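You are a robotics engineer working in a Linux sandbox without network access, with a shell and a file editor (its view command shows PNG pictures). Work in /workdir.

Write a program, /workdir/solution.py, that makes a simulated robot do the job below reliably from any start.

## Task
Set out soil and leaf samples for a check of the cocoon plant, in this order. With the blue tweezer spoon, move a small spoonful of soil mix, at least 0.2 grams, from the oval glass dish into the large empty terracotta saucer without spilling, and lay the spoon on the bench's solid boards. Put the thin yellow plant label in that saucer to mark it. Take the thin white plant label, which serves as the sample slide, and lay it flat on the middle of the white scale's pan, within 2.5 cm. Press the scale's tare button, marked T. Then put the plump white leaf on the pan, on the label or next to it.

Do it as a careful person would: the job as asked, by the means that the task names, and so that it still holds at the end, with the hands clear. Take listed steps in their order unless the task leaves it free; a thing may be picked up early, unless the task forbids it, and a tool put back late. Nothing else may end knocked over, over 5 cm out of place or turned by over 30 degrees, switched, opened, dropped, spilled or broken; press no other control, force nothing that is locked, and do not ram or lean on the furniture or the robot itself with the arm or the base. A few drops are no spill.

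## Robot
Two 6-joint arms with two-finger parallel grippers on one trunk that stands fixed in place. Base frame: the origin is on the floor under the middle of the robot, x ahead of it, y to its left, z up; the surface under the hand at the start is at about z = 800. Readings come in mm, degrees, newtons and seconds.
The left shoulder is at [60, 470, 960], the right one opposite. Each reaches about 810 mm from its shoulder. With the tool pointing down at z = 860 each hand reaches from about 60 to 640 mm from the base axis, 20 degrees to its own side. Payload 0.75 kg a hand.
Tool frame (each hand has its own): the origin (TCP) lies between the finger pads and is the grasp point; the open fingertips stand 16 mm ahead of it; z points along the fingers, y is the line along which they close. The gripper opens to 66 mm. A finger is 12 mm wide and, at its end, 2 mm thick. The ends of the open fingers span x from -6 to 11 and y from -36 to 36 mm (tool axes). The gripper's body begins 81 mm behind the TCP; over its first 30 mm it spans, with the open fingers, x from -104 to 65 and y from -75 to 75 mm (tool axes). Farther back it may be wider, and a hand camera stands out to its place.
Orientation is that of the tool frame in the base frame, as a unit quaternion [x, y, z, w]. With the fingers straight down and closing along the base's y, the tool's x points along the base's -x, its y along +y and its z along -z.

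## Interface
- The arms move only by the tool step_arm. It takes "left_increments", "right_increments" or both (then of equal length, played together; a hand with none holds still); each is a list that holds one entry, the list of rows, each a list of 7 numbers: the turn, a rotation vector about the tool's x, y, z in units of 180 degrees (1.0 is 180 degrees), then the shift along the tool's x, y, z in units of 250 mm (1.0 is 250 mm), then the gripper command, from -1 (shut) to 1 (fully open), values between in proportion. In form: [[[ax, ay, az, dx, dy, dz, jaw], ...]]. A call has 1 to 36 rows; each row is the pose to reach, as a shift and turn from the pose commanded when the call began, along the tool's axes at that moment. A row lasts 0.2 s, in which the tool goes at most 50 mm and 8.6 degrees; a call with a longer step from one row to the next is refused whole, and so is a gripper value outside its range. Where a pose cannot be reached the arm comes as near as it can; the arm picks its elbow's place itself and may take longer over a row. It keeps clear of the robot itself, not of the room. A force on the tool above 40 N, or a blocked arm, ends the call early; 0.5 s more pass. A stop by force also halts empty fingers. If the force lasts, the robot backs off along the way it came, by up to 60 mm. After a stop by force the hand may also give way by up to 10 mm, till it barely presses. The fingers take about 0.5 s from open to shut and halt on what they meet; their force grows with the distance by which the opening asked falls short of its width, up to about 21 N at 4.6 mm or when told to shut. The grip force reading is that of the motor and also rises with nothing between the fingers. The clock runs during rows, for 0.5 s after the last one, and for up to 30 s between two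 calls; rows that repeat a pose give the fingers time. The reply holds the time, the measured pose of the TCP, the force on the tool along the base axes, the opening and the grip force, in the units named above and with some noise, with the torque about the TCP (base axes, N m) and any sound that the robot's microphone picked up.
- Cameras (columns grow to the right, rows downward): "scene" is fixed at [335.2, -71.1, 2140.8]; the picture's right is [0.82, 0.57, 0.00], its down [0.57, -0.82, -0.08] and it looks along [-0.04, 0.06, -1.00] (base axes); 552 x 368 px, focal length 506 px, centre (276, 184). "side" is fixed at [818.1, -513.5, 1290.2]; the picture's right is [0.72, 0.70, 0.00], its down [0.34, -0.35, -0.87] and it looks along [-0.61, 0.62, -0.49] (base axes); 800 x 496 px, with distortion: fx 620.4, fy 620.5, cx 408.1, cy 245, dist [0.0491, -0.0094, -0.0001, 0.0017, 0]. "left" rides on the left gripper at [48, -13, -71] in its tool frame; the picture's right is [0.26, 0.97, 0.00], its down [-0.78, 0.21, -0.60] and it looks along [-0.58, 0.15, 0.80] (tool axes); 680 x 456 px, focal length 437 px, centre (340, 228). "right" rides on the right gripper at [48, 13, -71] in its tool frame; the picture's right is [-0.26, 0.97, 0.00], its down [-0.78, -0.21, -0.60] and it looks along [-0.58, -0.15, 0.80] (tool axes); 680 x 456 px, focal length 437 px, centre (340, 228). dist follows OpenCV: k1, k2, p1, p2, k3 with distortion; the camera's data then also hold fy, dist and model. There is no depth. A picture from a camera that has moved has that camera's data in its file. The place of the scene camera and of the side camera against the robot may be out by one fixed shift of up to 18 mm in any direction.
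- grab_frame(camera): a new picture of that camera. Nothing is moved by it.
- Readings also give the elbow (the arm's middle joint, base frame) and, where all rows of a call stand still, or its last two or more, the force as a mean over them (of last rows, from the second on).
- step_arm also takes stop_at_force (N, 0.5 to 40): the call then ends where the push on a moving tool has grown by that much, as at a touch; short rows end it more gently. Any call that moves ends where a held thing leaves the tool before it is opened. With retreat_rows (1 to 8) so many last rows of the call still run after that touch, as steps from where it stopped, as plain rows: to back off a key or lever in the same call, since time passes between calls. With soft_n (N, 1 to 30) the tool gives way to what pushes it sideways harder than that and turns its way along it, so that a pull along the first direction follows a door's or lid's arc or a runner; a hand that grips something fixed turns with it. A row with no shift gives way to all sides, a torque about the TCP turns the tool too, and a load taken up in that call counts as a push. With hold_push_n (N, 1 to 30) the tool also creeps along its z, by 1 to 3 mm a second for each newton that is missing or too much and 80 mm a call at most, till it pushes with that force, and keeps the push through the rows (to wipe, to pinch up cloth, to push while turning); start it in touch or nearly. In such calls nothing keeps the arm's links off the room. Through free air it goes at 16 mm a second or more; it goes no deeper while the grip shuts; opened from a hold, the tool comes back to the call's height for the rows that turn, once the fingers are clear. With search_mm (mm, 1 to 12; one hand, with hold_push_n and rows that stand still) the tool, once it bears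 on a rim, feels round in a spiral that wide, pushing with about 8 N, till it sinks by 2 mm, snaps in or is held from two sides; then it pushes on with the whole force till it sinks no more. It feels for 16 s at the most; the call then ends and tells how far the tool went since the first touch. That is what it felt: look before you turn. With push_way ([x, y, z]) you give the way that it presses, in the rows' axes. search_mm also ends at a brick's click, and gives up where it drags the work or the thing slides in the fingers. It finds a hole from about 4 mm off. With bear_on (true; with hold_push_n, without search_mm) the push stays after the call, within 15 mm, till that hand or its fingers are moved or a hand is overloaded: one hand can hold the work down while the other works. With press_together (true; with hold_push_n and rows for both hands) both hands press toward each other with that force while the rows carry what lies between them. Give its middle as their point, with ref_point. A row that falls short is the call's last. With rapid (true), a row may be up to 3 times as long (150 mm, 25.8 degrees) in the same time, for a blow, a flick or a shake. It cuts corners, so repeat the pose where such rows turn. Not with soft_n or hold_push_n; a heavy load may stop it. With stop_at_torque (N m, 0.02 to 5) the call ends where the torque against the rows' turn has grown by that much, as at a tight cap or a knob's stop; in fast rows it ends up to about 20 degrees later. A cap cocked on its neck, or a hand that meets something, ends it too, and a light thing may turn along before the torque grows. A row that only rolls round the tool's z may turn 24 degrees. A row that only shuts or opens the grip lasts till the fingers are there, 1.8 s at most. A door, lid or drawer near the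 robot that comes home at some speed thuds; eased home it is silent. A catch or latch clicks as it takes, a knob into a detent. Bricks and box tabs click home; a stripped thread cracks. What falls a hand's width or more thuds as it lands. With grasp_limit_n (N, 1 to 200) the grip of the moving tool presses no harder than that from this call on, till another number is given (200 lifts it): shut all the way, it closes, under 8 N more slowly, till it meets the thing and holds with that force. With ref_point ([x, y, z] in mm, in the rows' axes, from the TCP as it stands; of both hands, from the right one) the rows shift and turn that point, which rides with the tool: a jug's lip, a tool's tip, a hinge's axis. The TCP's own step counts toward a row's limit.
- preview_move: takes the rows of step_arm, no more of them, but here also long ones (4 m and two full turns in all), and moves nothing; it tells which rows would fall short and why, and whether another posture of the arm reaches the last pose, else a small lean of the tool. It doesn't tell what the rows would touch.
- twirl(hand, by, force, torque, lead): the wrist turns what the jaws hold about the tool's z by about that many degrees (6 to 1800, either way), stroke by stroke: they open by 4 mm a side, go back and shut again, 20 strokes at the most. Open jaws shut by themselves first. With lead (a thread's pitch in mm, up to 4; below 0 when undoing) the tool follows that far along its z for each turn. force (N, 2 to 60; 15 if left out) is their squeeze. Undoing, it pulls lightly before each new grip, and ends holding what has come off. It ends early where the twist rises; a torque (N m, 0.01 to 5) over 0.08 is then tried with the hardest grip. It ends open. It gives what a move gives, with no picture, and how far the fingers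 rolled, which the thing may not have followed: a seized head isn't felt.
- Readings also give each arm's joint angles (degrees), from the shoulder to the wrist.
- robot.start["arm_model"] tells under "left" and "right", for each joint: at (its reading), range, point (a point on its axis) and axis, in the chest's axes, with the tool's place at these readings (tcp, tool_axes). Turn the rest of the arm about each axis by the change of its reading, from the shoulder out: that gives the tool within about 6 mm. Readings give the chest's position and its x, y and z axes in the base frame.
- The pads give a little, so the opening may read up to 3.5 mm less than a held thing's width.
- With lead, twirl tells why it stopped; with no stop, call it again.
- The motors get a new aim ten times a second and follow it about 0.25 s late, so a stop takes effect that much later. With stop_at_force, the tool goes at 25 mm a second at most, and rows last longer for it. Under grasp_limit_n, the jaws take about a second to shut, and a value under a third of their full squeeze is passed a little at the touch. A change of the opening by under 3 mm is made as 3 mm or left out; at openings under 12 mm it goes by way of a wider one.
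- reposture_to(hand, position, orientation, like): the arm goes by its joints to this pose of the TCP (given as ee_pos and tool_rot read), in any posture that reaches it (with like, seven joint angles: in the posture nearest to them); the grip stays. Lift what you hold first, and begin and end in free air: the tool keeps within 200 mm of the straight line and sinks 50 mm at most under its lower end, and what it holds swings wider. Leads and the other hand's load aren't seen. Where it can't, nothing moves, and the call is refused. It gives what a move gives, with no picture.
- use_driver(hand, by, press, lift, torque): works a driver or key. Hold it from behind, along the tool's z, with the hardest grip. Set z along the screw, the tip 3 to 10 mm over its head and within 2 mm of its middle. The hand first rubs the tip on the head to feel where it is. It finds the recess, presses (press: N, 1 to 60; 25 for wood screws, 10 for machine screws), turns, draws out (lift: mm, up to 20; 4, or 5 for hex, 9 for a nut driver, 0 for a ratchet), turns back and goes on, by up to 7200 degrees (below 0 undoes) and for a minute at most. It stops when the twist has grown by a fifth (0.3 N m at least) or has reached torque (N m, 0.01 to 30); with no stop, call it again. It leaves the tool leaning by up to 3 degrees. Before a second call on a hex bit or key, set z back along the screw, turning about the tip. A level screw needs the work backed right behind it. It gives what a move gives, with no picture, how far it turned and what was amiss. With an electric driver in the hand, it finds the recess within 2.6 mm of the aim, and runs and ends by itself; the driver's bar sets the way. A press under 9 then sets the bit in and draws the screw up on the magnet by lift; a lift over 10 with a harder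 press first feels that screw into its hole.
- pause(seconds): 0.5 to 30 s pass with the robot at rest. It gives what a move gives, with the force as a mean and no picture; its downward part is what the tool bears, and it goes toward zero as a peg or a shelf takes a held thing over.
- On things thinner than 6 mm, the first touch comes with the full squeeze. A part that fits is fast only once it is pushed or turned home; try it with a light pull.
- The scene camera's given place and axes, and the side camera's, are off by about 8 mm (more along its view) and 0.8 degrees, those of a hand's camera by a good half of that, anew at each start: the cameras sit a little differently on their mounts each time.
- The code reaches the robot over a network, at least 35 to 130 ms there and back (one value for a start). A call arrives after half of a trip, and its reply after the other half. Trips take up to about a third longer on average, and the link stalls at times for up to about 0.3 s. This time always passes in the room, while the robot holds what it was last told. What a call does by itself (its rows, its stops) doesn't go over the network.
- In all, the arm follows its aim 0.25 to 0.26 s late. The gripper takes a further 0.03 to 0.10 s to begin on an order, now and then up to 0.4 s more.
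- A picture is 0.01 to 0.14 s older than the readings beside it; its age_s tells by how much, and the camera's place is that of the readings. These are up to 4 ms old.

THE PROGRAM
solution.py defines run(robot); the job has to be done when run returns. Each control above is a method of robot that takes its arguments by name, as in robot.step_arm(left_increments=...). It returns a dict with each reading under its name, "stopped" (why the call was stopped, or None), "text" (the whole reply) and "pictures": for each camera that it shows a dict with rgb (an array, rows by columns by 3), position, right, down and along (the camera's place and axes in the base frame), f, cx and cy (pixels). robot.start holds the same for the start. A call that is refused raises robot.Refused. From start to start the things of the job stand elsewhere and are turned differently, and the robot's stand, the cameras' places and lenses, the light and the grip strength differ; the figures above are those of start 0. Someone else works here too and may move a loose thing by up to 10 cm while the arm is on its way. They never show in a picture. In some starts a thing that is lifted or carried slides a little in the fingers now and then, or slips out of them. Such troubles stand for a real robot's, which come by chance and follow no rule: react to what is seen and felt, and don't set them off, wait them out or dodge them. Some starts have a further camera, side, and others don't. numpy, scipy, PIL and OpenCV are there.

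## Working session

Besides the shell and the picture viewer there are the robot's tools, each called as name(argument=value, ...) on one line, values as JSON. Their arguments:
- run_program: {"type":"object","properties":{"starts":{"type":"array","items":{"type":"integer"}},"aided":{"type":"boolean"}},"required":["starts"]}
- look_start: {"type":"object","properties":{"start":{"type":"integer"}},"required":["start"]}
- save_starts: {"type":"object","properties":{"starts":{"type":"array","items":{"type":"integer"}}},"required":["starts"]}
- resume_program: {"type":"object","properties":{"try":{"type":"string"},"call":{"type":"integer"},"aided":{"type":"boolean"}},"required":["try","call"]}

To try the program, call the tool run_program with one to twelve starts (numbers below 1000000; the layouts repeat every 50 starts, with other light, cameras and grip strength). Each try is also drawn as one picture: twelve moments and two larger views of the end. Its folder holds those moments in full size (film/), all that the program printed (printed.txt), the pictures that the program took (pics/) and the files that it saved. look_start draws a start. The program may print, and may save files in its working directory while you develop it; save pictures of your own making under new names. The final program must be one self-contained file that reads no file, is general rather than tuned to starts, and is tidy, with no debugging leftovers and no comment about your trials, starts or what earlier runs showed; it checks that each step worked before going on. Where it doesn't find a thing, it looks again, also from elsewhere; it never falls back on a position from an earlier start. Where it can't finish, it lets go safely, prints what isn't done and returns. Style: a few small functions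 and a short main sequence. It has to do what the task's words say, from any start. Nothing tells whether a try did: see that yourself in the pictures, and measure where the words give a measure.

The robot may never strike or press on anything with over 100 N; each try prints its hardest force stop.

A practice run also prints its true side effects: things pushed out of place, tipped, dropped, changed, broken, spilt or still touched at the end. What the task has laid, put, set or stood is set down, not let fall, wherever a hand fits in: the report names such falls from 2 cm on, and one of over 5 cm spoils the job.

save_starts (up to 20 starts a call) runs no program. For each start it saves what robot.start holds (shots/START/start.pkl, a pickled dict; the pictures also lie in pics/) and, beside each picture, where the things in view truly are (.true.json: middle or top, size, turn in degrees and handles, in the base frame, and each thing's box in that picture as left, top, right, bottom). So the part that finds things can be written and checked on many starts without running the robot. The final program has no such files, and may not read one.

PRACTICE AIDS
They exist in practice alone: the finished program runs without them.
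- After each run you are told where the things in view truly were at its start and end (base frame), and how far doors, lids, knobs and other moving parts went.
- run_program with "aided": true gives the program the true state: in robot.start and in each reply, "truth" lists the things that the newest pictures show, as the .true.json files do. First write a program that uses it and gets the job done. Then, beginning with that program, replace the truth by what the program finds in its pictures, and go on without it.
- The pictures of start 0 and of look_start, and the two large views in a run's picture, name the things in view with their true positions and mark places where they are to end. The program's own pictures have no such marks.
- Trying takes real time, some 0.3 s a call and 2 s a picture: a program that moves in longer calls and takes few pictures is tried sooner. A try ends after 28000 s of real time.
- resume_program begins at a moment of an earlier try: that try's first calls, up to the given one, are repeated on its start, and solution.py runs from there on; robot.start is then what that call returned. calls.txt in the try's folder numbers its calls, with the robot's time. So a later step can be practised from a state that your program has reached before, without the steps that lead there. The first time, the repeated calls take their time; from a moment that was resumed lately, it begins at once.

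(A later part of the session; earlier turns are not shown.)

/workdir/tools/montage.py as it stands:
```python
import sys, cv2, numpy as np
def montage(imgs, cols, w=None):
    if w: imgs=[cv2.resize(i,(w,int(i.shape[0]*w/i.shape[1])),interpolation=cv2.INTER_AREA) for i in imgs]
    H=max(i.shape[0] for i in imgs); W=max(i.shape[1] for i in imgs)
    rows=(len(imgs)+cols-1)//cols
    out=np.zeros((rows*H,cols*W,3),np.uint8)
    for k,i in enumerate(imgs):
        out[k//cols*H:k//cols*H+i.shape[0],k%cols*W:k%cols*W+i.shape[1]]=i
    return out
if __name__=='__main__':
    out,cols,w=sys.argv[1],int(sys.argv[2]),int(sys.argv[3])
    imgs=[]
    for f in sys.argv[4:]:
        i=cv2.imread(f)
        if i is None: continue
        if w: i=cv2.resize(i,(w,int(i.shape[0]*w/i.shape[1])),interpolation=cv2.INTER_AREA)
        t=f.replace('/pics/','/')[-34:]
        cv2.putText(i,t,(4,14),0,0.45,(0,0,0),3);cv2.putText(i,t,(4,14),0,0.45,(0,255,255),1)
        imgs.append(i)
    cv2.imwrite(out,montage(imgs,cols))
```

View /workdir/view/m1.png

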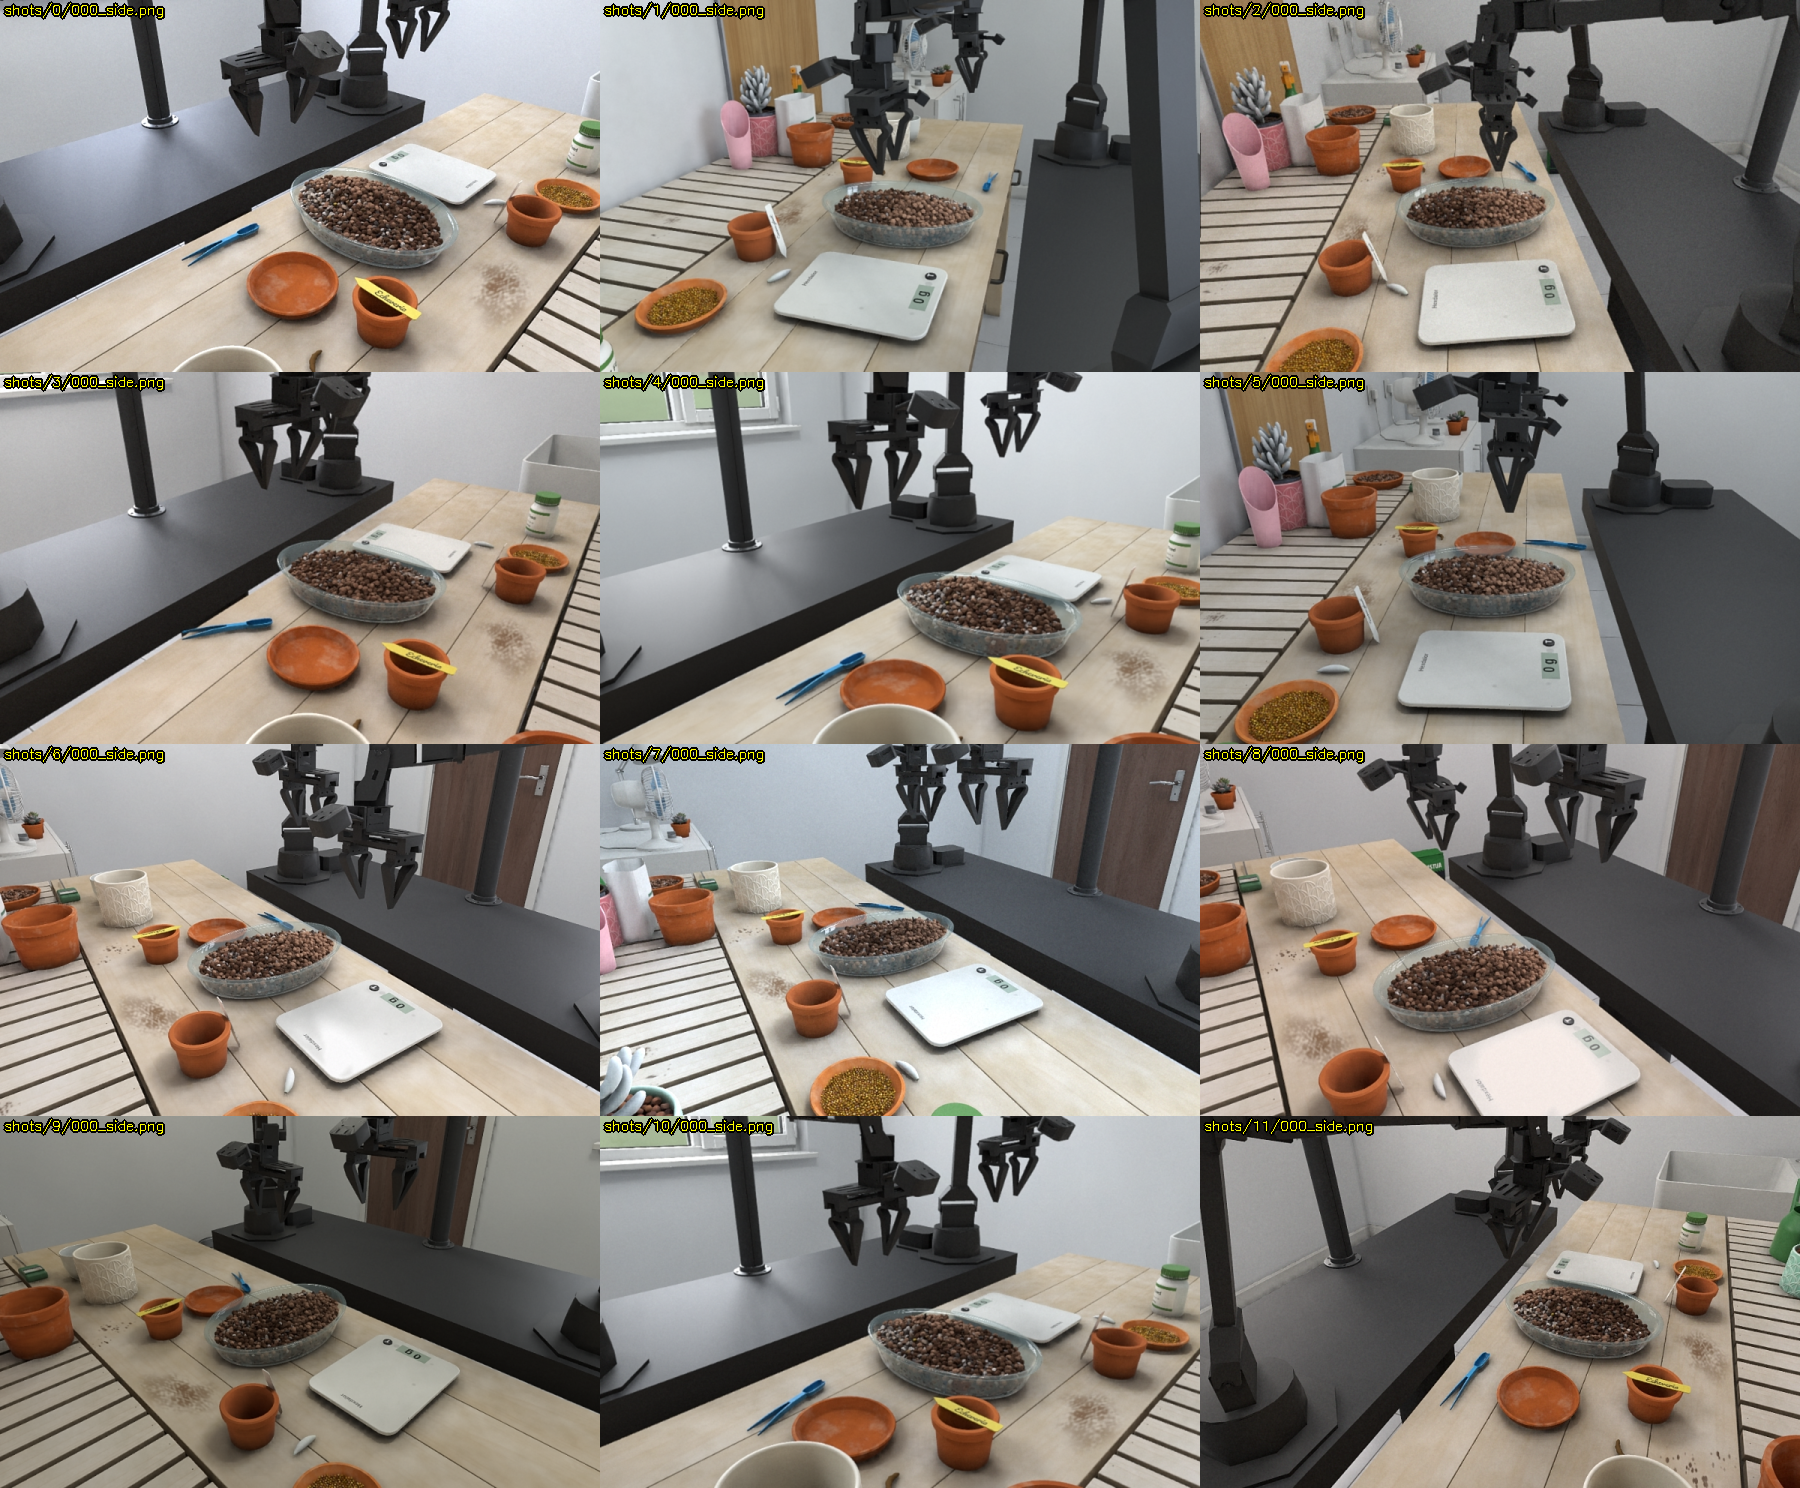

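View /workdir/view/m2.png

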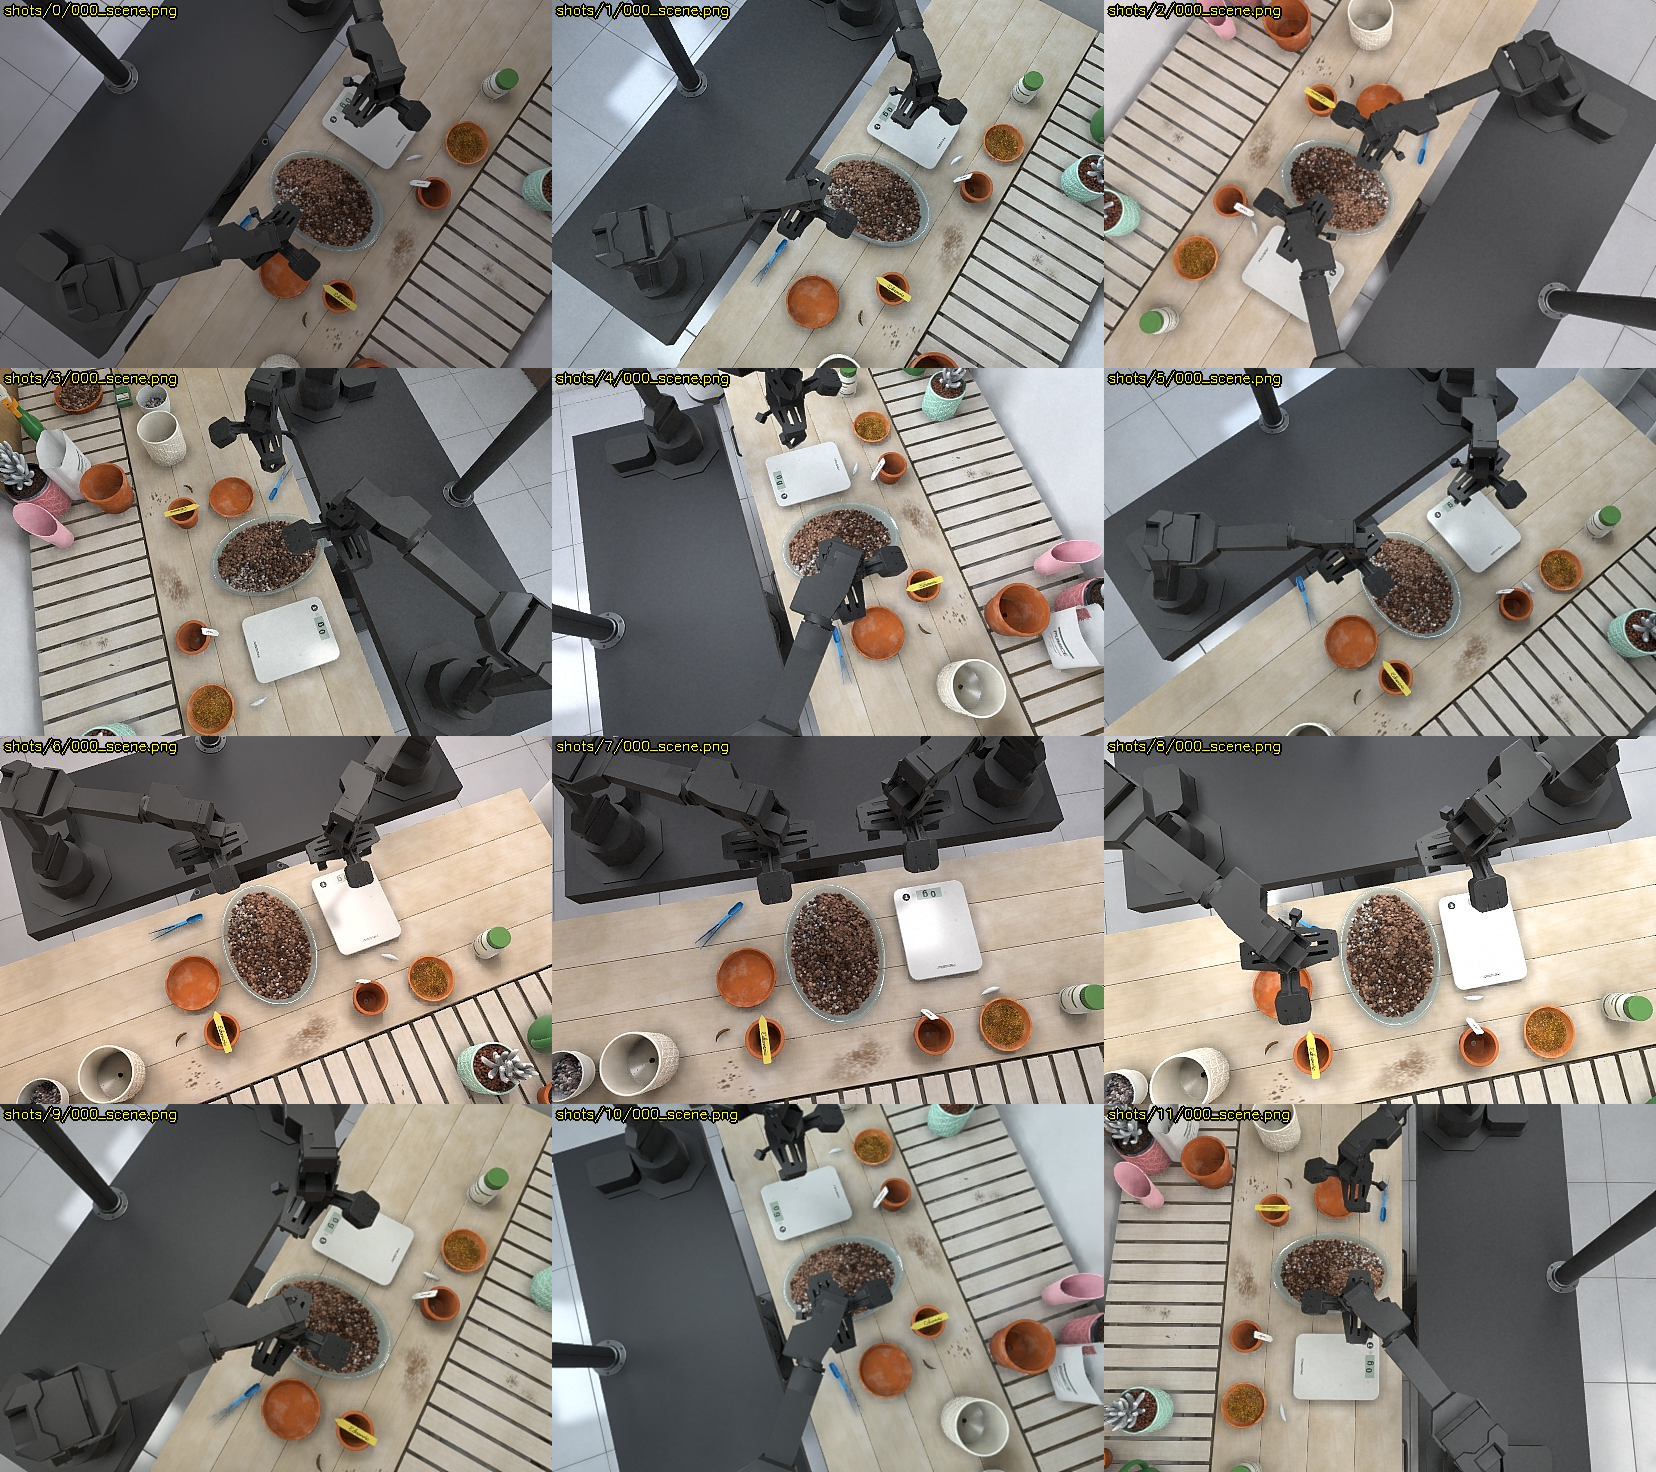

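```bash
cd /workdir; python3 tools/montage.py view/m1.png 3 600 $(for i in 1 2 3 6 8 9; do echo shots/$i/pics/000_right.png; done) $(for i in 1 2 3 6 8 9; do echo shots/$i/pics/000_left.png; done)
python3 - <<'E'
import json,glob,pickle
import numpy as np
names=set()
for s in range(50):
    T={}
    for f in sorted(glob.glob(f'shots/{s}/pics/*.true.json')):
        for t in json.load(open(f))['things']:
            c=t.get('centre',t.get('top'))
            T[(t['name'],tuple(c))]=t
            names.add((t['name'],tuple(t.get('size',[]))))
    o=[]
    for n in ['tweezer spoon','oval glass dish','pot saucer','plant label','kitchen scale','cocoon plant leaf']:
        for (m,c),t in T.items():
            if m==n: o.append(f"{n.split()[-1]}({c[0]:.0f},{c[1]:.0f},{c[2]:.0f} y{t['yaw']:.0f}"+(f" t{t['tilt']}" if t.get('tilt') else '')+")")
    if s>=40: print(s,' '.join(o))
for n in sorted(names): print(n)
for s in range(0,50,4):
    d=pickle.load(open(f'shots/{s}/start.pkl','rb'))
    print(s,d['left_ee_pos'],d['left_tool_rot'],d['right_ee_pos'],d['right_tool_rot'],[ (c,p['rgb'].shape[:2],p['f']) for c,p in d['pictures'].items()], d['pictures']['scene']['position'])
E
```

```text
40 spoon(311,-220,805 y70) dish(410,-5,826 y0) saucer(430,-210,810 y-90) label(570,-180,861 y0) label(576,170,848 y0 t76) scale(390,240,809 y-90) leaf(613,251,805 y-7 t30)
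41 spoon(293,-291,805 y115) dish(410,-5,826 y0) saucer(426,-215,810 y5) label(570,-180,861 y0) label(576,170,848 y0 t76) scale(390,240,809 y-90) leaf(562,256,805 y-178 t30)
42 spoon(292,-210,805 y91) dish(367,20,826 y1) saucer(430,-210,810 y-90) label(570,-180,861 y0) label(576,170,848 y0 t76) scale(390,240,809 y-90) leaf(541,217,805 y83 t30)
43 spoon(302,-359,805 y105) dish(410,-55,826 y0) saucer(432,-275,810 y0) label(570,-230,861 y0) label(576,120,848 y0 t76) scale(390,190,809 y-90) leaf(553,174,805 y-61 t30)
44 spoon(295,-295,805 y82) dish(410,-5,826 y0) saucer(430,-210,810 y-90) label(570,-180,861 y0) label(576,170,848 y0 t76) scale(390,240,809 y-90) leaf(616,253,805 y-21 t30)
45 spoon(277,-345,805 y69) dish(359,-36,826 y4) saucer(430,-260,810 y-90) label(570,-230,861 y0) label(576,120,848 y0 t76) scale(390,190,809 y-90) leaf(543,134,805 y-105 t30)
46 spoon(271,-179,805 y150) dish(410,-5,826 y0) saucer(434,-255,810 y176) label(570,-180,861 y0) label(576,170,848 y0 t76) scale(390,240,809 y-90) leaf(537,216,805 y158 t30)
47 spoon(320,-219,805 y91) dish(460,-5,826 y0) saucer(480,-210,810 y-90) label(620,-180,861 y0) label(626,170,848 y0 t76) scale(440,240,809 y-90) leaf(659,241,805 y-16 t30)
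48 spoon(246,-273,805 y106) dish(410,-5,826 y0) saucer(430,-210,810 y-90) label(570,-180,861 y0) label(576,170,848 y0 t76) scale(390,240,809 y-90) leaf(577,235,805 y3 t30)
49 spoon(351,-216,805 y84) dish(460,-5,826 y0) saucer(466,-247,810 y-85) label(620,-180,861 y0) label(626,170,848 y0 t76) scale(440,240,809 y-90) leaf(577,370,805 y45 t30)
('cocoon plant leaf', (47.0, 10.0, 12.0))
('cream glazed pot', (121.0, 119.0, 117.0))
('fertiliser saucer', (116.0, 113.0, 18.0))
('kitchen scale', (170.0, 220.0, 18.0))
('kitchen scale pan', (146.0, 140.0))
('kitchen scale tare button', ())
('large terracotta pot', (128.0, 125.0, 98.0))
('lid', (51.0, 51.0, 15.0))
('little terracotta pot', (83.0, 81.0, 61.0))
('oval glass dish', (319.0, 224.0, 52.0))
('plant label', (100.0, 16.0, 1.0))
('pot saucer', (136.0, 133.0, 20.0))
('potting bench', (1680.0, 450.0))
('shrivelled leaf', (41.0, 14.0, 8.0))
('sprung prong of the tweezer spoon', ())
('tool drawer', ())
('tweezer spoon', (145.0, 19.0, 11.0))
0 [342.2, 241.5, 1074.7] [0.0, 1.0, 0.004, -0.003] [339.3, -101.1, 1026.7] [0.0, 1.0, -0.005, -0.003] [('scene', (368, 552), 505.5), ('right', (456, 680), 436.6), ('left', (456, 680), 436.6), ('side', (496, 800), 620.4)] [ 335.2  -71.1 2140.8]
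4 [340.2, 244.0, 1076.9] [0.001, 1.0, 0.003, -0.004] [333.4, -118.9, 1043.7] [0.0, 1.0, -0.005, -0.004] [('scene', (368, 552), 363.4), ('right', (456, 680), 436.6), ('left', (456, 680), 436.6), ('side', (496, 800), 667.0)] [ 275.6 -260.1 1736.4]
8 [271.6, 102.4, 1082.9] [0.001, 1.0, 0.006, -0.003] [371.1, -192.5, 1034.5] [-0.001, 1.0, -0.004, -0.004] [('scene', (368, 552), 409.4), ('right', (456, 680), 436.6), ('left', (456, 680), 436.6), ('side', (496, 800), 633.6)] [ 474.5  -68.6 1767.2]
12 [305.9, 177.9, 1070.2] [0.001, 1.0, 0.003, -0.004] [348.2, -61.4, 1005.0] [-0.002, 1.0, -0.005, -0.004] [('scene', (368, 552), 408.4), ('right', (456, 680), 436.6), ('left', (456, 680), 436.6), ('side', (496, 800), 662.9)] [ 405.3 -223.8 1752.5]
16 [272.8, 98.7, 1057.9] [0.001, 1.0, 0.005, -0.003] [304.2, -181.5, 1069.8] [0.0, 1.0, -0.004, -0.003] [('scene', (368, 552), 367.3), ('right', (456, 680), 436.6), ('left', (456, 680), 436.6), ('side', (496, 800), 667.0)] [ 532.4  -27.5 1839.6]
20 [315.7, 159.9, 1056.8] [0.001, 1.0, 0.005, -0.005] [339.9, -98.4, 1045.1] [0.0, 1.0, -0.006, -0.004] [('scene', (368, 552), 412.7), ('right', (456, 680), 436.6), ('left', (456, 680), 436.6), ('side', (496, 800), 667.0)] [ 640.9 -201.  1773.2]
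24 [359.9, 213.8, 1007.1] [0.002, 1.0, 0.003, -0.004] [335.6, -113.9, 1030.3] [0.0, 1.0, -0.004, -0.003] [('scene', (368, 552), 413.2), ('right', (456, 680), 436.6), ('left', (456, 680), 436.6), ('side', (496, 800), 555.4)] [ 598.2   -3.3 1793.9]
28 [339.1, 102.8, 1026.7] [0.001, 1.0, 0.006, -0.004] [329.0, -130.2, 1006.2] [-0.001, 1.0, -0.004, -0.003] [('scene', (368, 552), 434.2), ('right', (456, 680), 436.6), ('left', (456, 680), 436.6), ('side', (496, 800), 508.4)] [ 630.3 -145.2 1780.3]
32 [336.7, 248.3, 1055.3] [0.001, 1.0, 0.003, -0.004] [286.6, -43.1, 1039.3] [0.0, 1.0, -0.006, -0.003] [('scene', (368, 552), 384.6), ('right', (456, 680), 436.6), ('left', (456, 680), 436.6), ('side', (496, 800), 667.0)] [ 368.8 -232.8 1761.2]
36 [304.8, 180.8, 1084.0] [0.001, 1.0, 0.004, -0.003] [328.7, -131.9, 1037.8] [0.0, 1.0, -0.004, -0.004] [('scene', (368, 552), 464.5), ('right', (456, 680), 436.6), ('left', (456, 680), 436.6), ('side', (496, 800), 642.3)] [ 658.3  -48.9 1812.7]
40 [266.7, 114.0, 1077.0] [0.0, 1.0, 0.004, -0.004] [341.0, -94.7, 1037.5] [-0.001, 1.0, -0.005, -0.003] [('scene', (368, 552), 505.5), ('right', (456, 680), 436.6), ('left', (456, 680), 436.6), ('side', (496, 800), 667.0)] [ 696.1 -137.7 2090.4]
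44 [322.6, 146.6, 1006.0] [0.0, 1.0, 0.005, -0.003] [318.8, -154.8, 1040.2] [-0.001, 1.0, -0.005, -0.003] [('scene', (368, 552), 331.1), ('right', (456, 680), 436.6), ('left', (456, 680), 436.6), ('side', (496, 800), 613.0)] [ 587.2  208.6 1760.4]
48 [260.6, 128.0, 1100.1] [0.001, 1.0, 0.004, -0.003] [324.7, -141.9, 1005.9] [-0.001, 1.0, -0.005, -0.003] [('scene', (368, 552), 383.1), ('right', (456, 680), 436.6), ('left', (456, 680), 436.6), ('side', (496, 800), 561.1)] [ 448.7 -227.  1776. ]
```

View /workdir/view/m1.png

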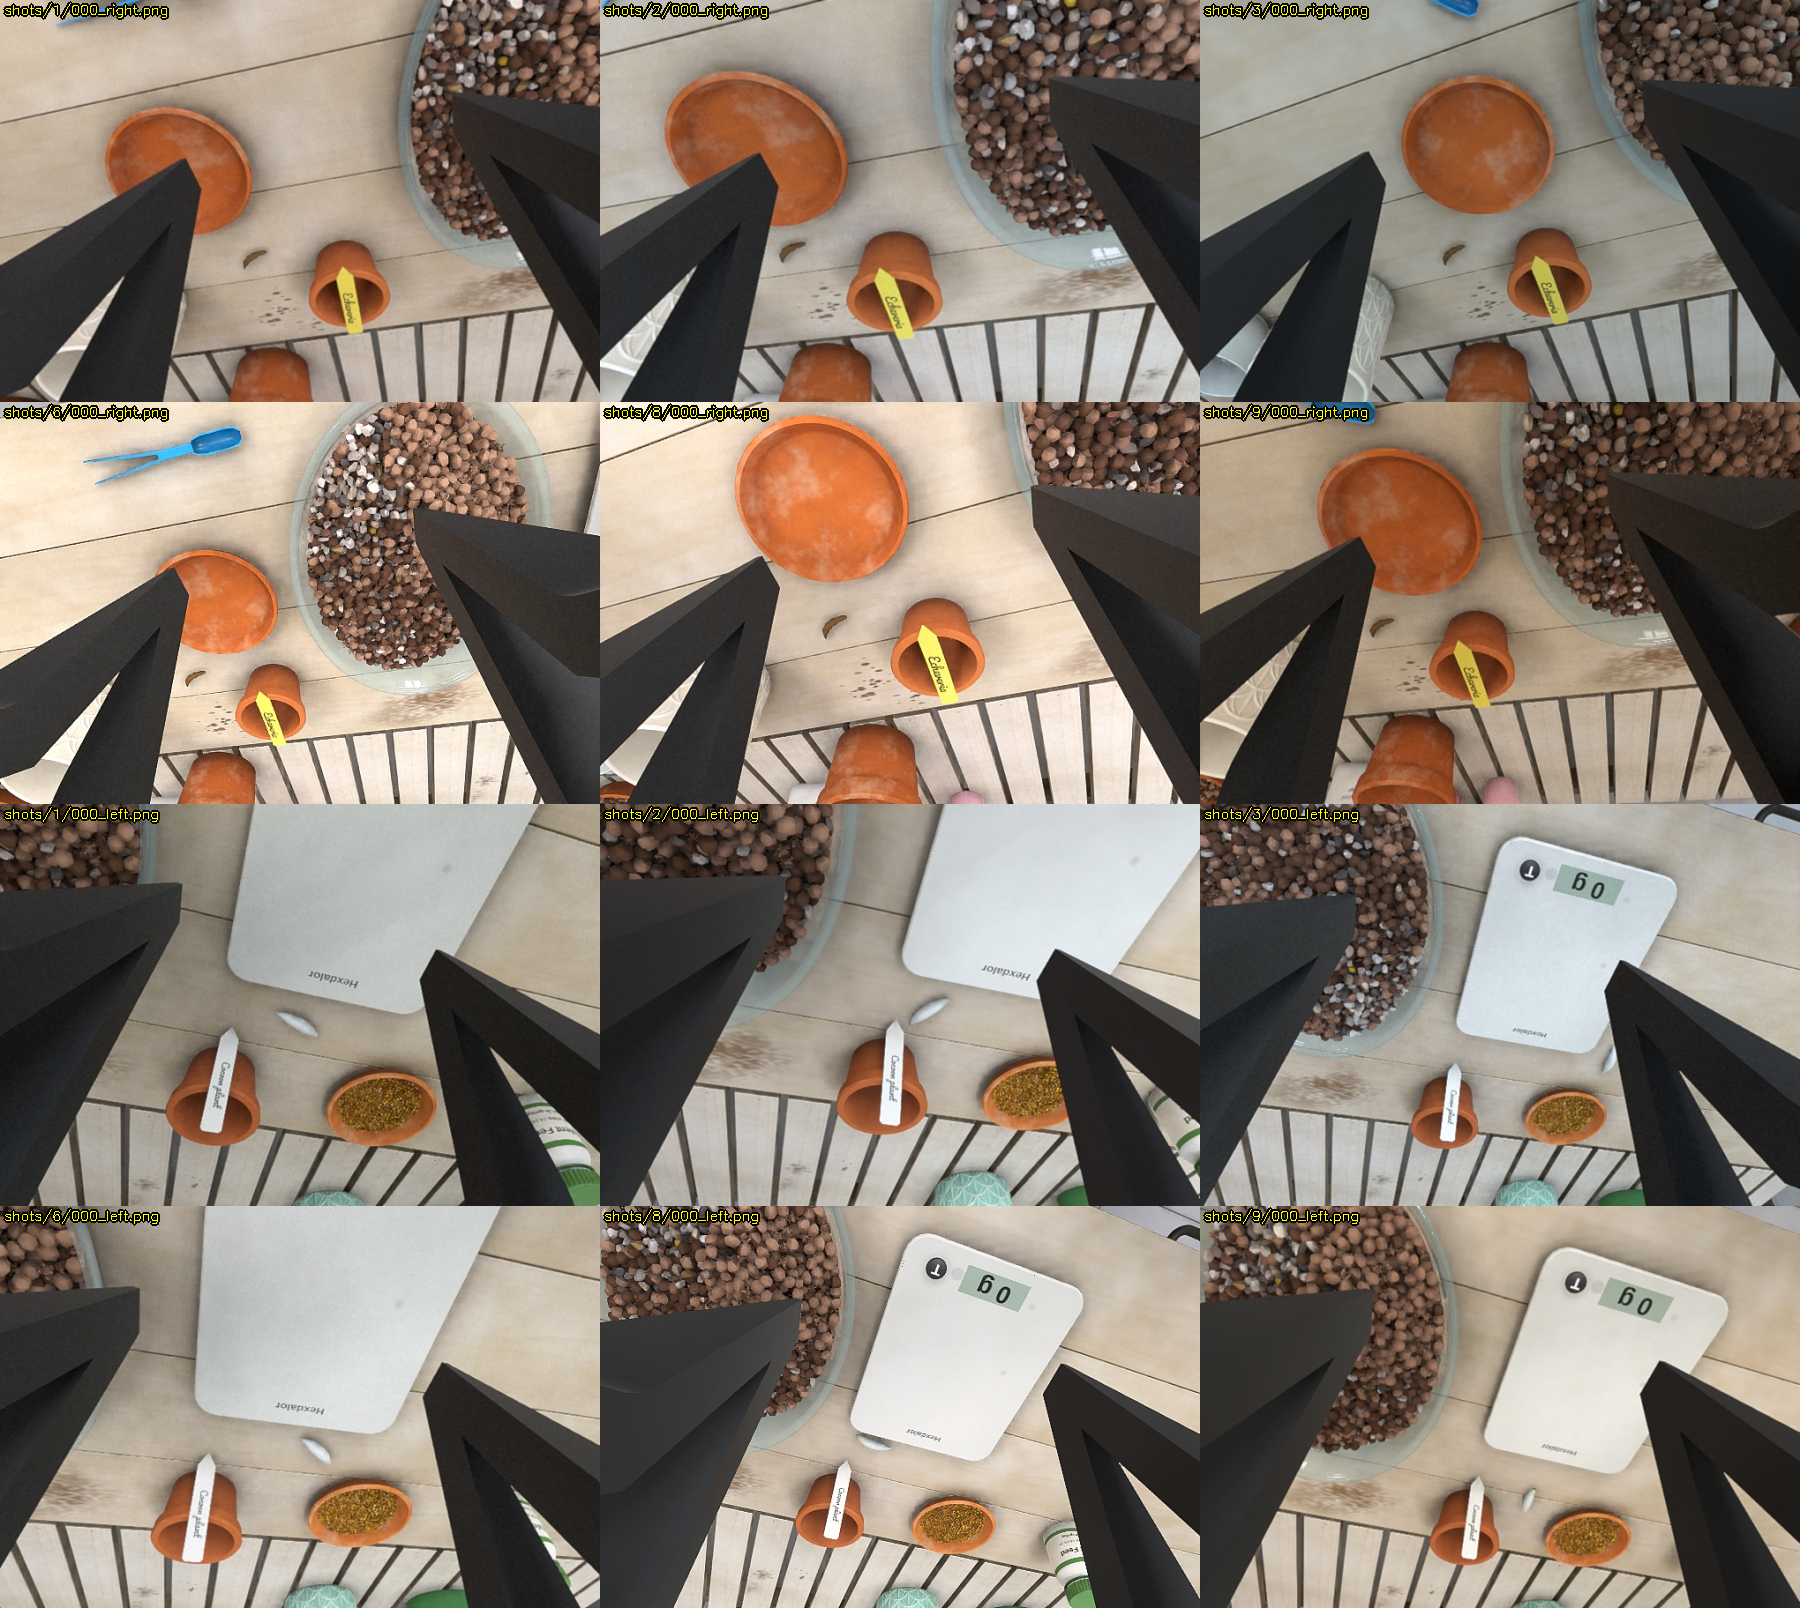

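```bash
cd /workdir; mkdir -p dev; cat > dev/lib0.py <<'E'
import time, pickle
import numpy as np, cv2
from scipy.spatial.transform import Rotation as Rot, Slerp
np.set_printoptions(precision=1, suppress=True, linewidth=200)
DOWN = Rot.from_quat([0,1,0,0])
def rz(a): return Rot.from_euler('z',a,degrees=True)
def ry(a): return Rot.from_euler('y',a,degrees=True)
def rx(a): return Rot.from_euler('x',a,degrees=True)
LOG=[]
class Arm:
    def __init__(s, robot, side):
        s.robot, s.side = robot, side
        s.r = robot.start
        s.p, s.R = s.pos.copy(), s.rot
        s.jaw = float(np.clip(s.gap/33-1,-1,1))
    @property
    def pos(s): return np.array(s.r[s.side+'_ee_pos'],float)
    @property
    def rot(s): return Rot.from_quat(s.r[s.side+'_tool_rot'])
    @property
    def gap(s): return s.r[s.side+'_finger_gap']
    @property
    def force(s): return np.array(s.r[s.side+'_wrist_force'],float)
    def show(s,tag=''):
        print(f"{tag} t={s.r['time']:.1f} cmd={s.p} pos-cmd={s.pos-s.p} drot={np.degrees((s.rot*s.R.inv()).as_rotvec())} F={s.force} gap={s.gap} gf={s.r[s.side+'_finger_force']} q={np.array(s.r[s.side+'_joint angles'])} stop={s.r['stopped']}")
    def play(s, poses, **kw):
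        for i in range(0,len(poses),36):
            rows=[]
            for p,R,j in poses[i:i+36]:
                rows.append([*((s.R.inv()*R).as_rotvec()/np.pi),*(s.R.inv().apply(p-s.p)/250),j])
            s.r=s.robot.step_arm(**{s.side+'_increments':[[list(map(float,r)) for r in rows]]},**kw)
            s.p,s.R,s.jaw=poses[i:i+36][-1]
            if s.r['stopped']:
                s.p,s.R=s.pos,s.rot
                break
        return s.r['stopped']
    def line(s,p0,R0,p,R,jaw,step,turn):
        n=max(1,int(np.ceil(max(np.linalg.norm(p-p0)/step,np.degrees((R*R0.inv()).magnitude())/turn))))
        rv=(R*R0.inv()).as_rotvec()
        return [(p0+(p-p0)*k/n,Rot.from_rotvec(rv*k/n)*R0,jaw) for k in range(1,n+1)]
    def move(s,p=None,R=None,gap=None,step=30,turn=7,hold=0,**kw):
        p=s.p if p is None else np.array(p,float); R=s.R if R is None else R
        jaw=s.jaw if gap is None else gap/33-1
        ps=s.line(s.p,s.R,p,R,jaw,step,turn)
        return s.play(ps+[ps[-1]]*hold,**kw)
    def look(s,cam=None):
        r=s.robot.grab_frame(camera=cam or s.side)
        return r
def truth(r,name):
    return [t for t in r['truth'] if t['name']==name]
E
cat > dev/e1.py <<'E'
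def run(robot):
    print(type(robot.start['truth']), robot.start['truth'])
    R=Arm(robot,'right'); L=Arm(robot,'left')
    t=time.time()
    R.move([230,-167,950],DOWN); print(time.time()-t); print(R.r.keys(), R.r.get('pictures',{}).keys()); print(R.r['text']); R.show()
    t=time.time(); r=R.look(); print(time.time()-t, r.keys(), r['text'])
    R.move([270,-167,880],DOWN,hold=2);R.show();R.look()
    R.move([270,-167,880],rz(85)*DOWN,hold=2);R.show();R.look()
    R.move([270,-167,850],rz(85)*DOWN,hold=2);R.show();R.look();R.look('side')
    R.move([270,-300,850],rz(85)*DOWN,gap=0,hold=2);R.show();R.look()
    R.move([320,-330,830],rz(85)*DOWN,hold=2);R.show()
    R.move([320,-330,795],step=2,stop_at_force=4);R.show(); print(R.r['text']); R.look('side')
    R.move(hold=2);R.show()
    R.move([320,-330,850],hold=2);R.show()
    R.move([320,-330,795],step=5,stop_at_force=8);R.show(); print(R.r['text'])
    R.move(hold=2);R.show()
    R.move([320,-330,850],hold=2);R.show()
E
cat dev/lib0.py dev/e1.py > solution.py
```

```text
(no output)
```

run_program(starts=[0], aided=true)

```text
start 0: the program ran to its end; ended at 21 s after 19 calls; force stops 0; side effects: label doesn't lie flat; picture: runs/004_start0/film.png
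truly, at the start (base frame, mm): tweezer spoon middle [270.0, -167.0, 805.0], turned 85.0 degrees; oval glass dish middle [410.0, 45.0, 826.0], turned 0.0 degrees; pot saucer middle [430.0, -160.0, 810.0], turned -90.0 degrees; potting bench top [460.0, 0.0, 800.0], turned -90.0 degrees; plant label middle [570.0, -130.0, 861.0], turned 0.0 degrees; plant label middle [576.0, 220.0, 848.0], turned 0.0 degrees; kitchen scale pan top [408.0, 290.0, 818.0], turned -90.0 degrees; kitchen scale tare button middle [304.0, 235.0, 819.0], slid to -0.0 (shut 0.0, open 2.0); cocoon plant leaf middle [535.0, 279.0, 805.0], turned -129.0 degrees; sprung prong of the tweezer spoon middle [261.0, -194.0, 805.0], turned to -0.0 degrees (shut 0.0, open 15.0); kitchen scale middle [390.0, 290.0, 809.0], turned -90.0 degrees; little terracotta pot middle [570.0, -130.0, 830.0], turned -90.0 degrees; shrivelled leaf middle [543.0, -232.0, 803.0], turned -55.0 degrees; tool drawer middle [416.0, 0.0, 705.0], slid to 0.0 (shut 0.0, open 320.0); little terracotta pot middle [620.0, 220.0, 830.0], turned -90.0 degrees; cream glazed pot middle [575.0, -385.0, 858.0], turned -90.0 degrees
truly, at the end (base frame, mm): tweezer spoon middle [270.0, -167.0, 805.0], turned 85.0 degrees; oval glass dish middle [410.0, 45.0, 826.0], turned 0.0 degrees; pot saucer middle [430.0, -160.0, 810.0], turned -90.0 degrees; potting bench top [460.0, 0.0, 800.0], turned -90.0 degrees; plant label middle [570.0, -130.0, 861.0], turned 0.0 degrees; plant label middle [576.0, 220.0, 848.0], turned 0.0 degrees; kitchen scale pan top [408.0, 290.0, 818.0], turned -90.0 degrees; kitchen scale tare button middle [304.0, 235.0, 819.0], slid to -0.0 (shut 0.0, open 2.0); cocoon plant leaf middle [535.0, 279.0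, 805.0], turned -129.0 degrees; sprung prong of the tweezer spoon middle [261.0, -194.0, 805.0], turned to -0.0 degrees (shut 0.0, open 15.0); shrivelled leaf middle [543.0, -232.0, 803.0], turned -55.0 degrees; cream glazed pot middle [575.0, -385.0, 858.0], turned -90.0 degrees; cloth drawer middle [417.0, -533.0, 705.0], slid to 0.0 (shut 0.0, open 320.0); kitchen scale middle [390.0, 290.0, 809.0], turned -90.0 degrees; little terracotta pot middle [570.0, -130.0, 830.0], turned -90.0 degrees; little terracotta pot middle [620.0, 220.0, 830.0], turned -90.0 degrees
truly, parts that move: kitchen scale tare button slides from 0 (shut) to 2 (open) mm: -0 at the start, -0 to -0 on the way, -0 at the end; sprung prong of the tweezer spoon turns from 0 (shut) to 15 (open) degrees: -0 at the start, -0 to -0 on the way, -0 at the end; tool drawer slides from 0 (shut) to 320 (open) mm: 0 at the start, 0 to 0 on the way, 0 at the end; cloth drawer slides from 0 (shut) to 320 (open) mm: 0 at the start, 0 to 0 on the way, 0 at the end
ot: [-0.677, 0.736, 0.001, 0.004]
right_wrist_force: [-2.4, -1.5, -2.6]
right_torque: [0.15, -0.36, 0.09]
right_finger_gap: 0.0
right_finger_force: 14.7
right_joint angles: [28.7, 7.5, 0.0, 131.7, 0.3, 40.5, -56.8]
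right_elbow: [146.0, -422.9, 1249.9]
right joints allow a turn about the tool's z of: [230.0, -110.0]
chest position: [-0.0, 0.0, 960.3]
chest axes: [[1.0, 0.0, 0.0], [0.0, 1.0, 0.0], [0.0, 0.0, 1.0]]
stopped in row 7 (right hand): the force on the tool changed by as much as was asked; the commanded pose now lies on the row's line, as far along as the tool got
 t=15.6 cmd=[ 319.  -327.8  822.9] pos-cmd=[0.1 0.1 0.1] drot=[0. 0. 0.] F=[-1.7 -0.8 -2.5] gap=0.0 gf=15.1 q=[ 28.7   7.5   0.  131.7   0.3  40.5 -56.8] stop=None
 t=16.8 cmd=[ 320. -330.  850.] pos-cmd=[-3.9 -1.9 -6.4] drot=[-0.6  1.5  0. ] F=[ -3.7   0.  -11.5] gap=0.0 gf=15.1 q=[ 28.    4.4   0.  130.4   0.5  46.5 -57.6] stop=None
 t=18.4 cmd=[ 320.4 -329.7  836.9] pos-cmd=[0. 0. 0.] drot=[0. 0. 0.] F=[ 3.8  2.4 -7.4] gap=0.0 gf=14.5 q=[ 28.    5.6   0.  130.6   0.6  44.  -57.6] stop=stopped in row 5 (right hand): the force on the tool changed by as much as was asked; the commanded pose now lies on the row's line, as far along as the tool got
time: 18.4
left_ee_pos: [342.3, 241.5, 1074.5]
left_tool_rot: [0.001, 1.0, 0.004, -0.002]
left_wrist_force: [-0.3, -0.1, 0.0]
left_torque: [0.0, 0.07, -0.03]
left_finger_gap: 66.0
left_finger_force: 0.1
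left_joint angles: [39.1, 1.1, 0.0, 85.9, -0.2, 93.5, 39.0]
left_elbow: [111.0, 429.0, 1258.9]
right_ee_pos: [320.4, -329.7, 836.9]
right_tool_rot: [-0.677, 0.736, 0.004, 0.0]
right_wrist_force: [3.8, 2.4, -7.4]
right_torque: [0.21, -0.37, 0.03]
right_finger_gap: 0.0
right_finger_force: 14.5
right_joint angles: [28.0, 5.6, 0.0, 130.6, 0.6, 44.0, -57.6]
right_elbow: [138.0, -427.9, 1252.8]
right joints allow a turn about the tool's z of: [230.0, -110.0]
chest position: [-0.0, 0.0, 960.3]
chest axes: [[1.0, 0.0, 0.0], [0.0, 1.0, 0.0], [0.0, 0.0, 1.0]]
stopped in row 5 (right hand): the force on the tool changed by as much as was asked; the commanded pose now lies on the row's line, as far along as the tool got
 t=19.6 cmd=[ 320.4 -329.7  836.9] pos-cmd=[-0.1 -0.1  0.1] drot=[-0.1  0.1  0. ] F=[ 6.8  5.1 -7.4] gap=0.0 gf=14.8 q=[ 28.    5.5   0.  130.6   0.6  44.  -57.6] stop=None
 t=20.8 cmd=[ 320. -330.  850.] pos-cmd=[-3.9 -2.2 -2.7] drot=[-0.3  0.7  0.1] F=[ -2.5  -1.  -11.2] gap=0.0 gf=15.0 q=[ 27.9   3.6   0.  130.5   0.7  46.8 -57.8] stop=None
```

```bash
cd /workdir; d=runs/004_start0; ls $d $d/pics; cat $d/calls.txt | cut -c1-200; grep -v '^left_\|^chest' $d/printed.txt | cut -c1-330 | sed -n '2,60p'
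```

```text
runs/004_start0:
calls.txt
film
film.png
pics
printed.txt
solution.py

runs/004_start0/pics:
000_left.json
000_left.png
000_right.json
000_right.png
000_scene.json
000_scene.png
000_side.json
000_side.png
002_right.json
002_right.png
004_right.json
004_right.png
007_right.json
007_right.png
009_right.json
009_right.png
010_side.json
010_side.png
012_right.json
012_right.png
016_side.json
016_side.png
1 1.6 s step_arm
2 1.7 s grab_frame
3 3.3 s step_arm
4 3.4 s grab_frame
5 7.0 s step_arm
6 7.1 s grab_frame
7 8.3 s step_arm
8 8.4 s grab_frame
9 8.5 s grab_frame
10 10.5 s step_arm
11 10.6 s grab_frame
12 12.2 s step_arm
13 14.3 s step_arm
14 14.4 s grab_frame
15 15.6 s step_arm
16 16.8 s step_arm
17 18.4 s step_arm
18 19.6 s step_arm
19 20.8 s step_arm
1.320880651473999
dict_keys(['stopped', 'text', 'time', 'left_ee_pos', 'left_tool_rot', 'left_wrist_force', 'left_torque', 'left_finger_gap', 'left_finger_force', 'left_joint angles', 'left_elbow', 'right_ee_pos', 'right_tool_rot', 'right_wrist_force', 'right_torque', 'right_finger_gap', 'right_finger_force', 'right_joint angles', 'right_elbow', 
time: 1.6
right_ee_pos: [232.7, -165.8, 947.1]
right_tool_rot: [0.002, 1.0, -0.007, -0.003]
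right_wrist_force: [9.4, 14.3, 1.3]
right_torque: [-0.29, 0.23, 0.01]
right_finger_gap: 66.0
right_finger_force: 0.1
right_joint angles: [60.5, 2.7, 0.0, 108.8, -0.1, 69.3, 60.7]
right_elbow: [95.9, -406.0, 1257.1]
right joints allow a turn about the tool's z of: [110.0, -230.0]
 t=1.6 cmd=[ 230. -167.  950.] pos-cmd=[ 2.7  1.2 -2.9] drot=[-0.8  0.3 -0.2] F=[ 9.4 14.3  1.3] gap=66.0 gf=0.1 q=[ 60.5   2.7   0.  108.8  -0.1  69.3  60.7] stop=None
0.5584375858306885 dict_keys(['stopped', 'text', 'taken', 'truth', 'pictures']) taken
 t=3.3 cmd=[ 270. -167.  880.] pos-cmd=[1.2 3.  8.7] drot=[ 0.8 -0.7 -0.1] F=[1.  3.8 6.4] gap=66.0 gf=0.0 q=[ 55.4  10.3   0.  111.1  -0.1  57.6  55.6] stop=None
 t=7.0 cmd=[ 270. -167.  880.] pos-cmd=[1.  2.  6.1] drot=[ 0.7 -0.6 -0.4] F=[1.5 1.1 4. ] gap=66.0 gf=0.0 q=[ 55.3  10.4   0.  111.5   0.   57.2 -29.3] stop=None
 t=8.3 cmd=[ 270. -167.  850.] pos-cmd=[2.2 3.1 8.6] drot=[ 0.8 -0.5  0.1] F=[2.5 3.2 7.3] gap=66.0 gf=0.0 q=[ 55.3  13.6   0.  113.1  -0.1  52.4 -29.7] stop=None
 t=10.5 cmd=[ 270. -300.  850.] pos-cmd=[-0.4  2.  -1. ] drot=[-0.3  0.2  0.1] F=[10.8 10.7 -3.5] gap=0.0 gf=15.1 q=[ 39.4   0.    0.  134.8  -0.1  45.6 -45.7] stop=None
 t=12.2 cmd=[ 320. -330.  830.] pos-cmd=[-3.4  1.2  2.9] drot=[ 0.3 -0.2  0.2] F=[-11.4  -5.1   4. ] gap=0.0 gf=14.9 q=[ 28.7   5.5   0.  131.8   0.3  42.6 -56.7] stop=None
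 t=14.3 cmd=[ 319.  -327.8  822.9] pos-cmd=[0. 0. 0.] drot=[0. 0. 0.] F=[-2.4 -1.5 -2.6] gap=0.0 gf=14.7 q=[ 28.7   7.5   0.  131.7   0.3  40.5 -56.8] stop=stopped in row 7 (right hand): the force on the tool changed by as much as was asked; the commanded pose now lies on the row's line, as far along as the tool got
time: 14.3
right_ee_pos: [319.0, -327.8, 822.9]
right_tool_rot: [-0.677, 0.736, 0.001, 0.004]
right_wrist_force: [-2.4, -1.5, -2.6]
right_torque: [0.15, -0.36, 0.09]
right_finger_gap: 0.0
right_finger_force: 14.7
right_joint angles: [28.7, 7.5, 0.0, 131.7, 0.3, 40.5, -56.8]
right_elbow: [146.0, -422.9, 1249.9]
right joints allow a turn about the tool's z of: [230.0, -110.0]
stopped in row 7 (right hand): the force on the tool changed by as much as was asked; the commanded pose now lies on the row's line, as far along as the tool got
 t=15.6 cmd=[ 319.  -327.8  822.9] pos-cmd=[0.1 0.1 0.1] drot=[0. 0. 0.] F=[-1.7 -0.8 -2.5] gap=0.0 gf=15.1 q=[ 28.7   7.5   0.  131.7   0.3  40.5 -56.8] stop=None
 t=16.8 cmd=[ 320. -330.  850.] pos-cmd=[-3.9 -1.9 -6.4] drot=[-0.6  1.5  0. ] F=[ -3.7   0.  -11.5] gap=0.0 gf=15.1 q=[ 28.    4.4   0.  130.4   0.5  46.5 -57.6] stop=None
 t=18.4 cmd=[ 320.4 -329.7  836.9] pos-cmd=[0. 0. 0.] drot=[0. 0. 0.] F=[ 3.8  2.4 -7.4] gap=0.0 gf=14.5 q=[ 28.    5.6   0.  130.6   0.6  44.  -57.6] stop=stopped in row 5 (right hand): the force on the tool changed by as much as was asked; the commanded pose now lies on the row's line, as far along as the tool got
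time: 18.4
right_ee_pos: [320.4, -329.7, 836.9]
right_tool_rot: [-0.677, 0.736, 0.004, 0.0]
right_wrist_force: [3.8, 2.4, -7.4]
right_torque: [0.21, -0.37, 0.03]
right_finger_gap: 0.0
right_finger_force: 14.5
right_joint angles: [28.0, 5.6, 0.0, 130.6, 0.6, 44.0, -57.6]
right_elbow: [138.0, -427.9, 1252.8]
right joints allow a turn about the tool's z of: [230.0, -110.0]
stopped in row 5 (right hand): the force on the tool changed by as much as was asked; the commanded pose now lies on the row's line, as far along as the tool got
 t=19.6 cmd=[ 320.4 -329.7  836.9] pos-cmd=[-0.1 -0.1  0.1] drot=[-0.1  0.1  0. ] F=[ 6.8  5.1 -7.4] gap=0.0 gf=14.8 q=[ 28.    5.5   0.  130.6   0.6  44.  -57.6] stop=None
 t=20.8 cmd=[ 320. -330.  850.] pos-cmd=[-3.9 -2.2 -2.7] drot=[-0.3  0.7  0.1] F=[ -2.5  -1.  -11.2] gap=0.0 gf=15.0 q=[ 27.9   3.6   0.  130.5   0.7  46.8 -57.8] stop=None
```

```bash
cd /workdir; d=runs/004_start0/pics; python3 tools/montage.py view/m1.png 2 0 $d/002_right.png $d/004_right.png $d/007_right.png $d/009_right.png $d/012_right.png $d/016_side.png
```

```text
(no output)
```

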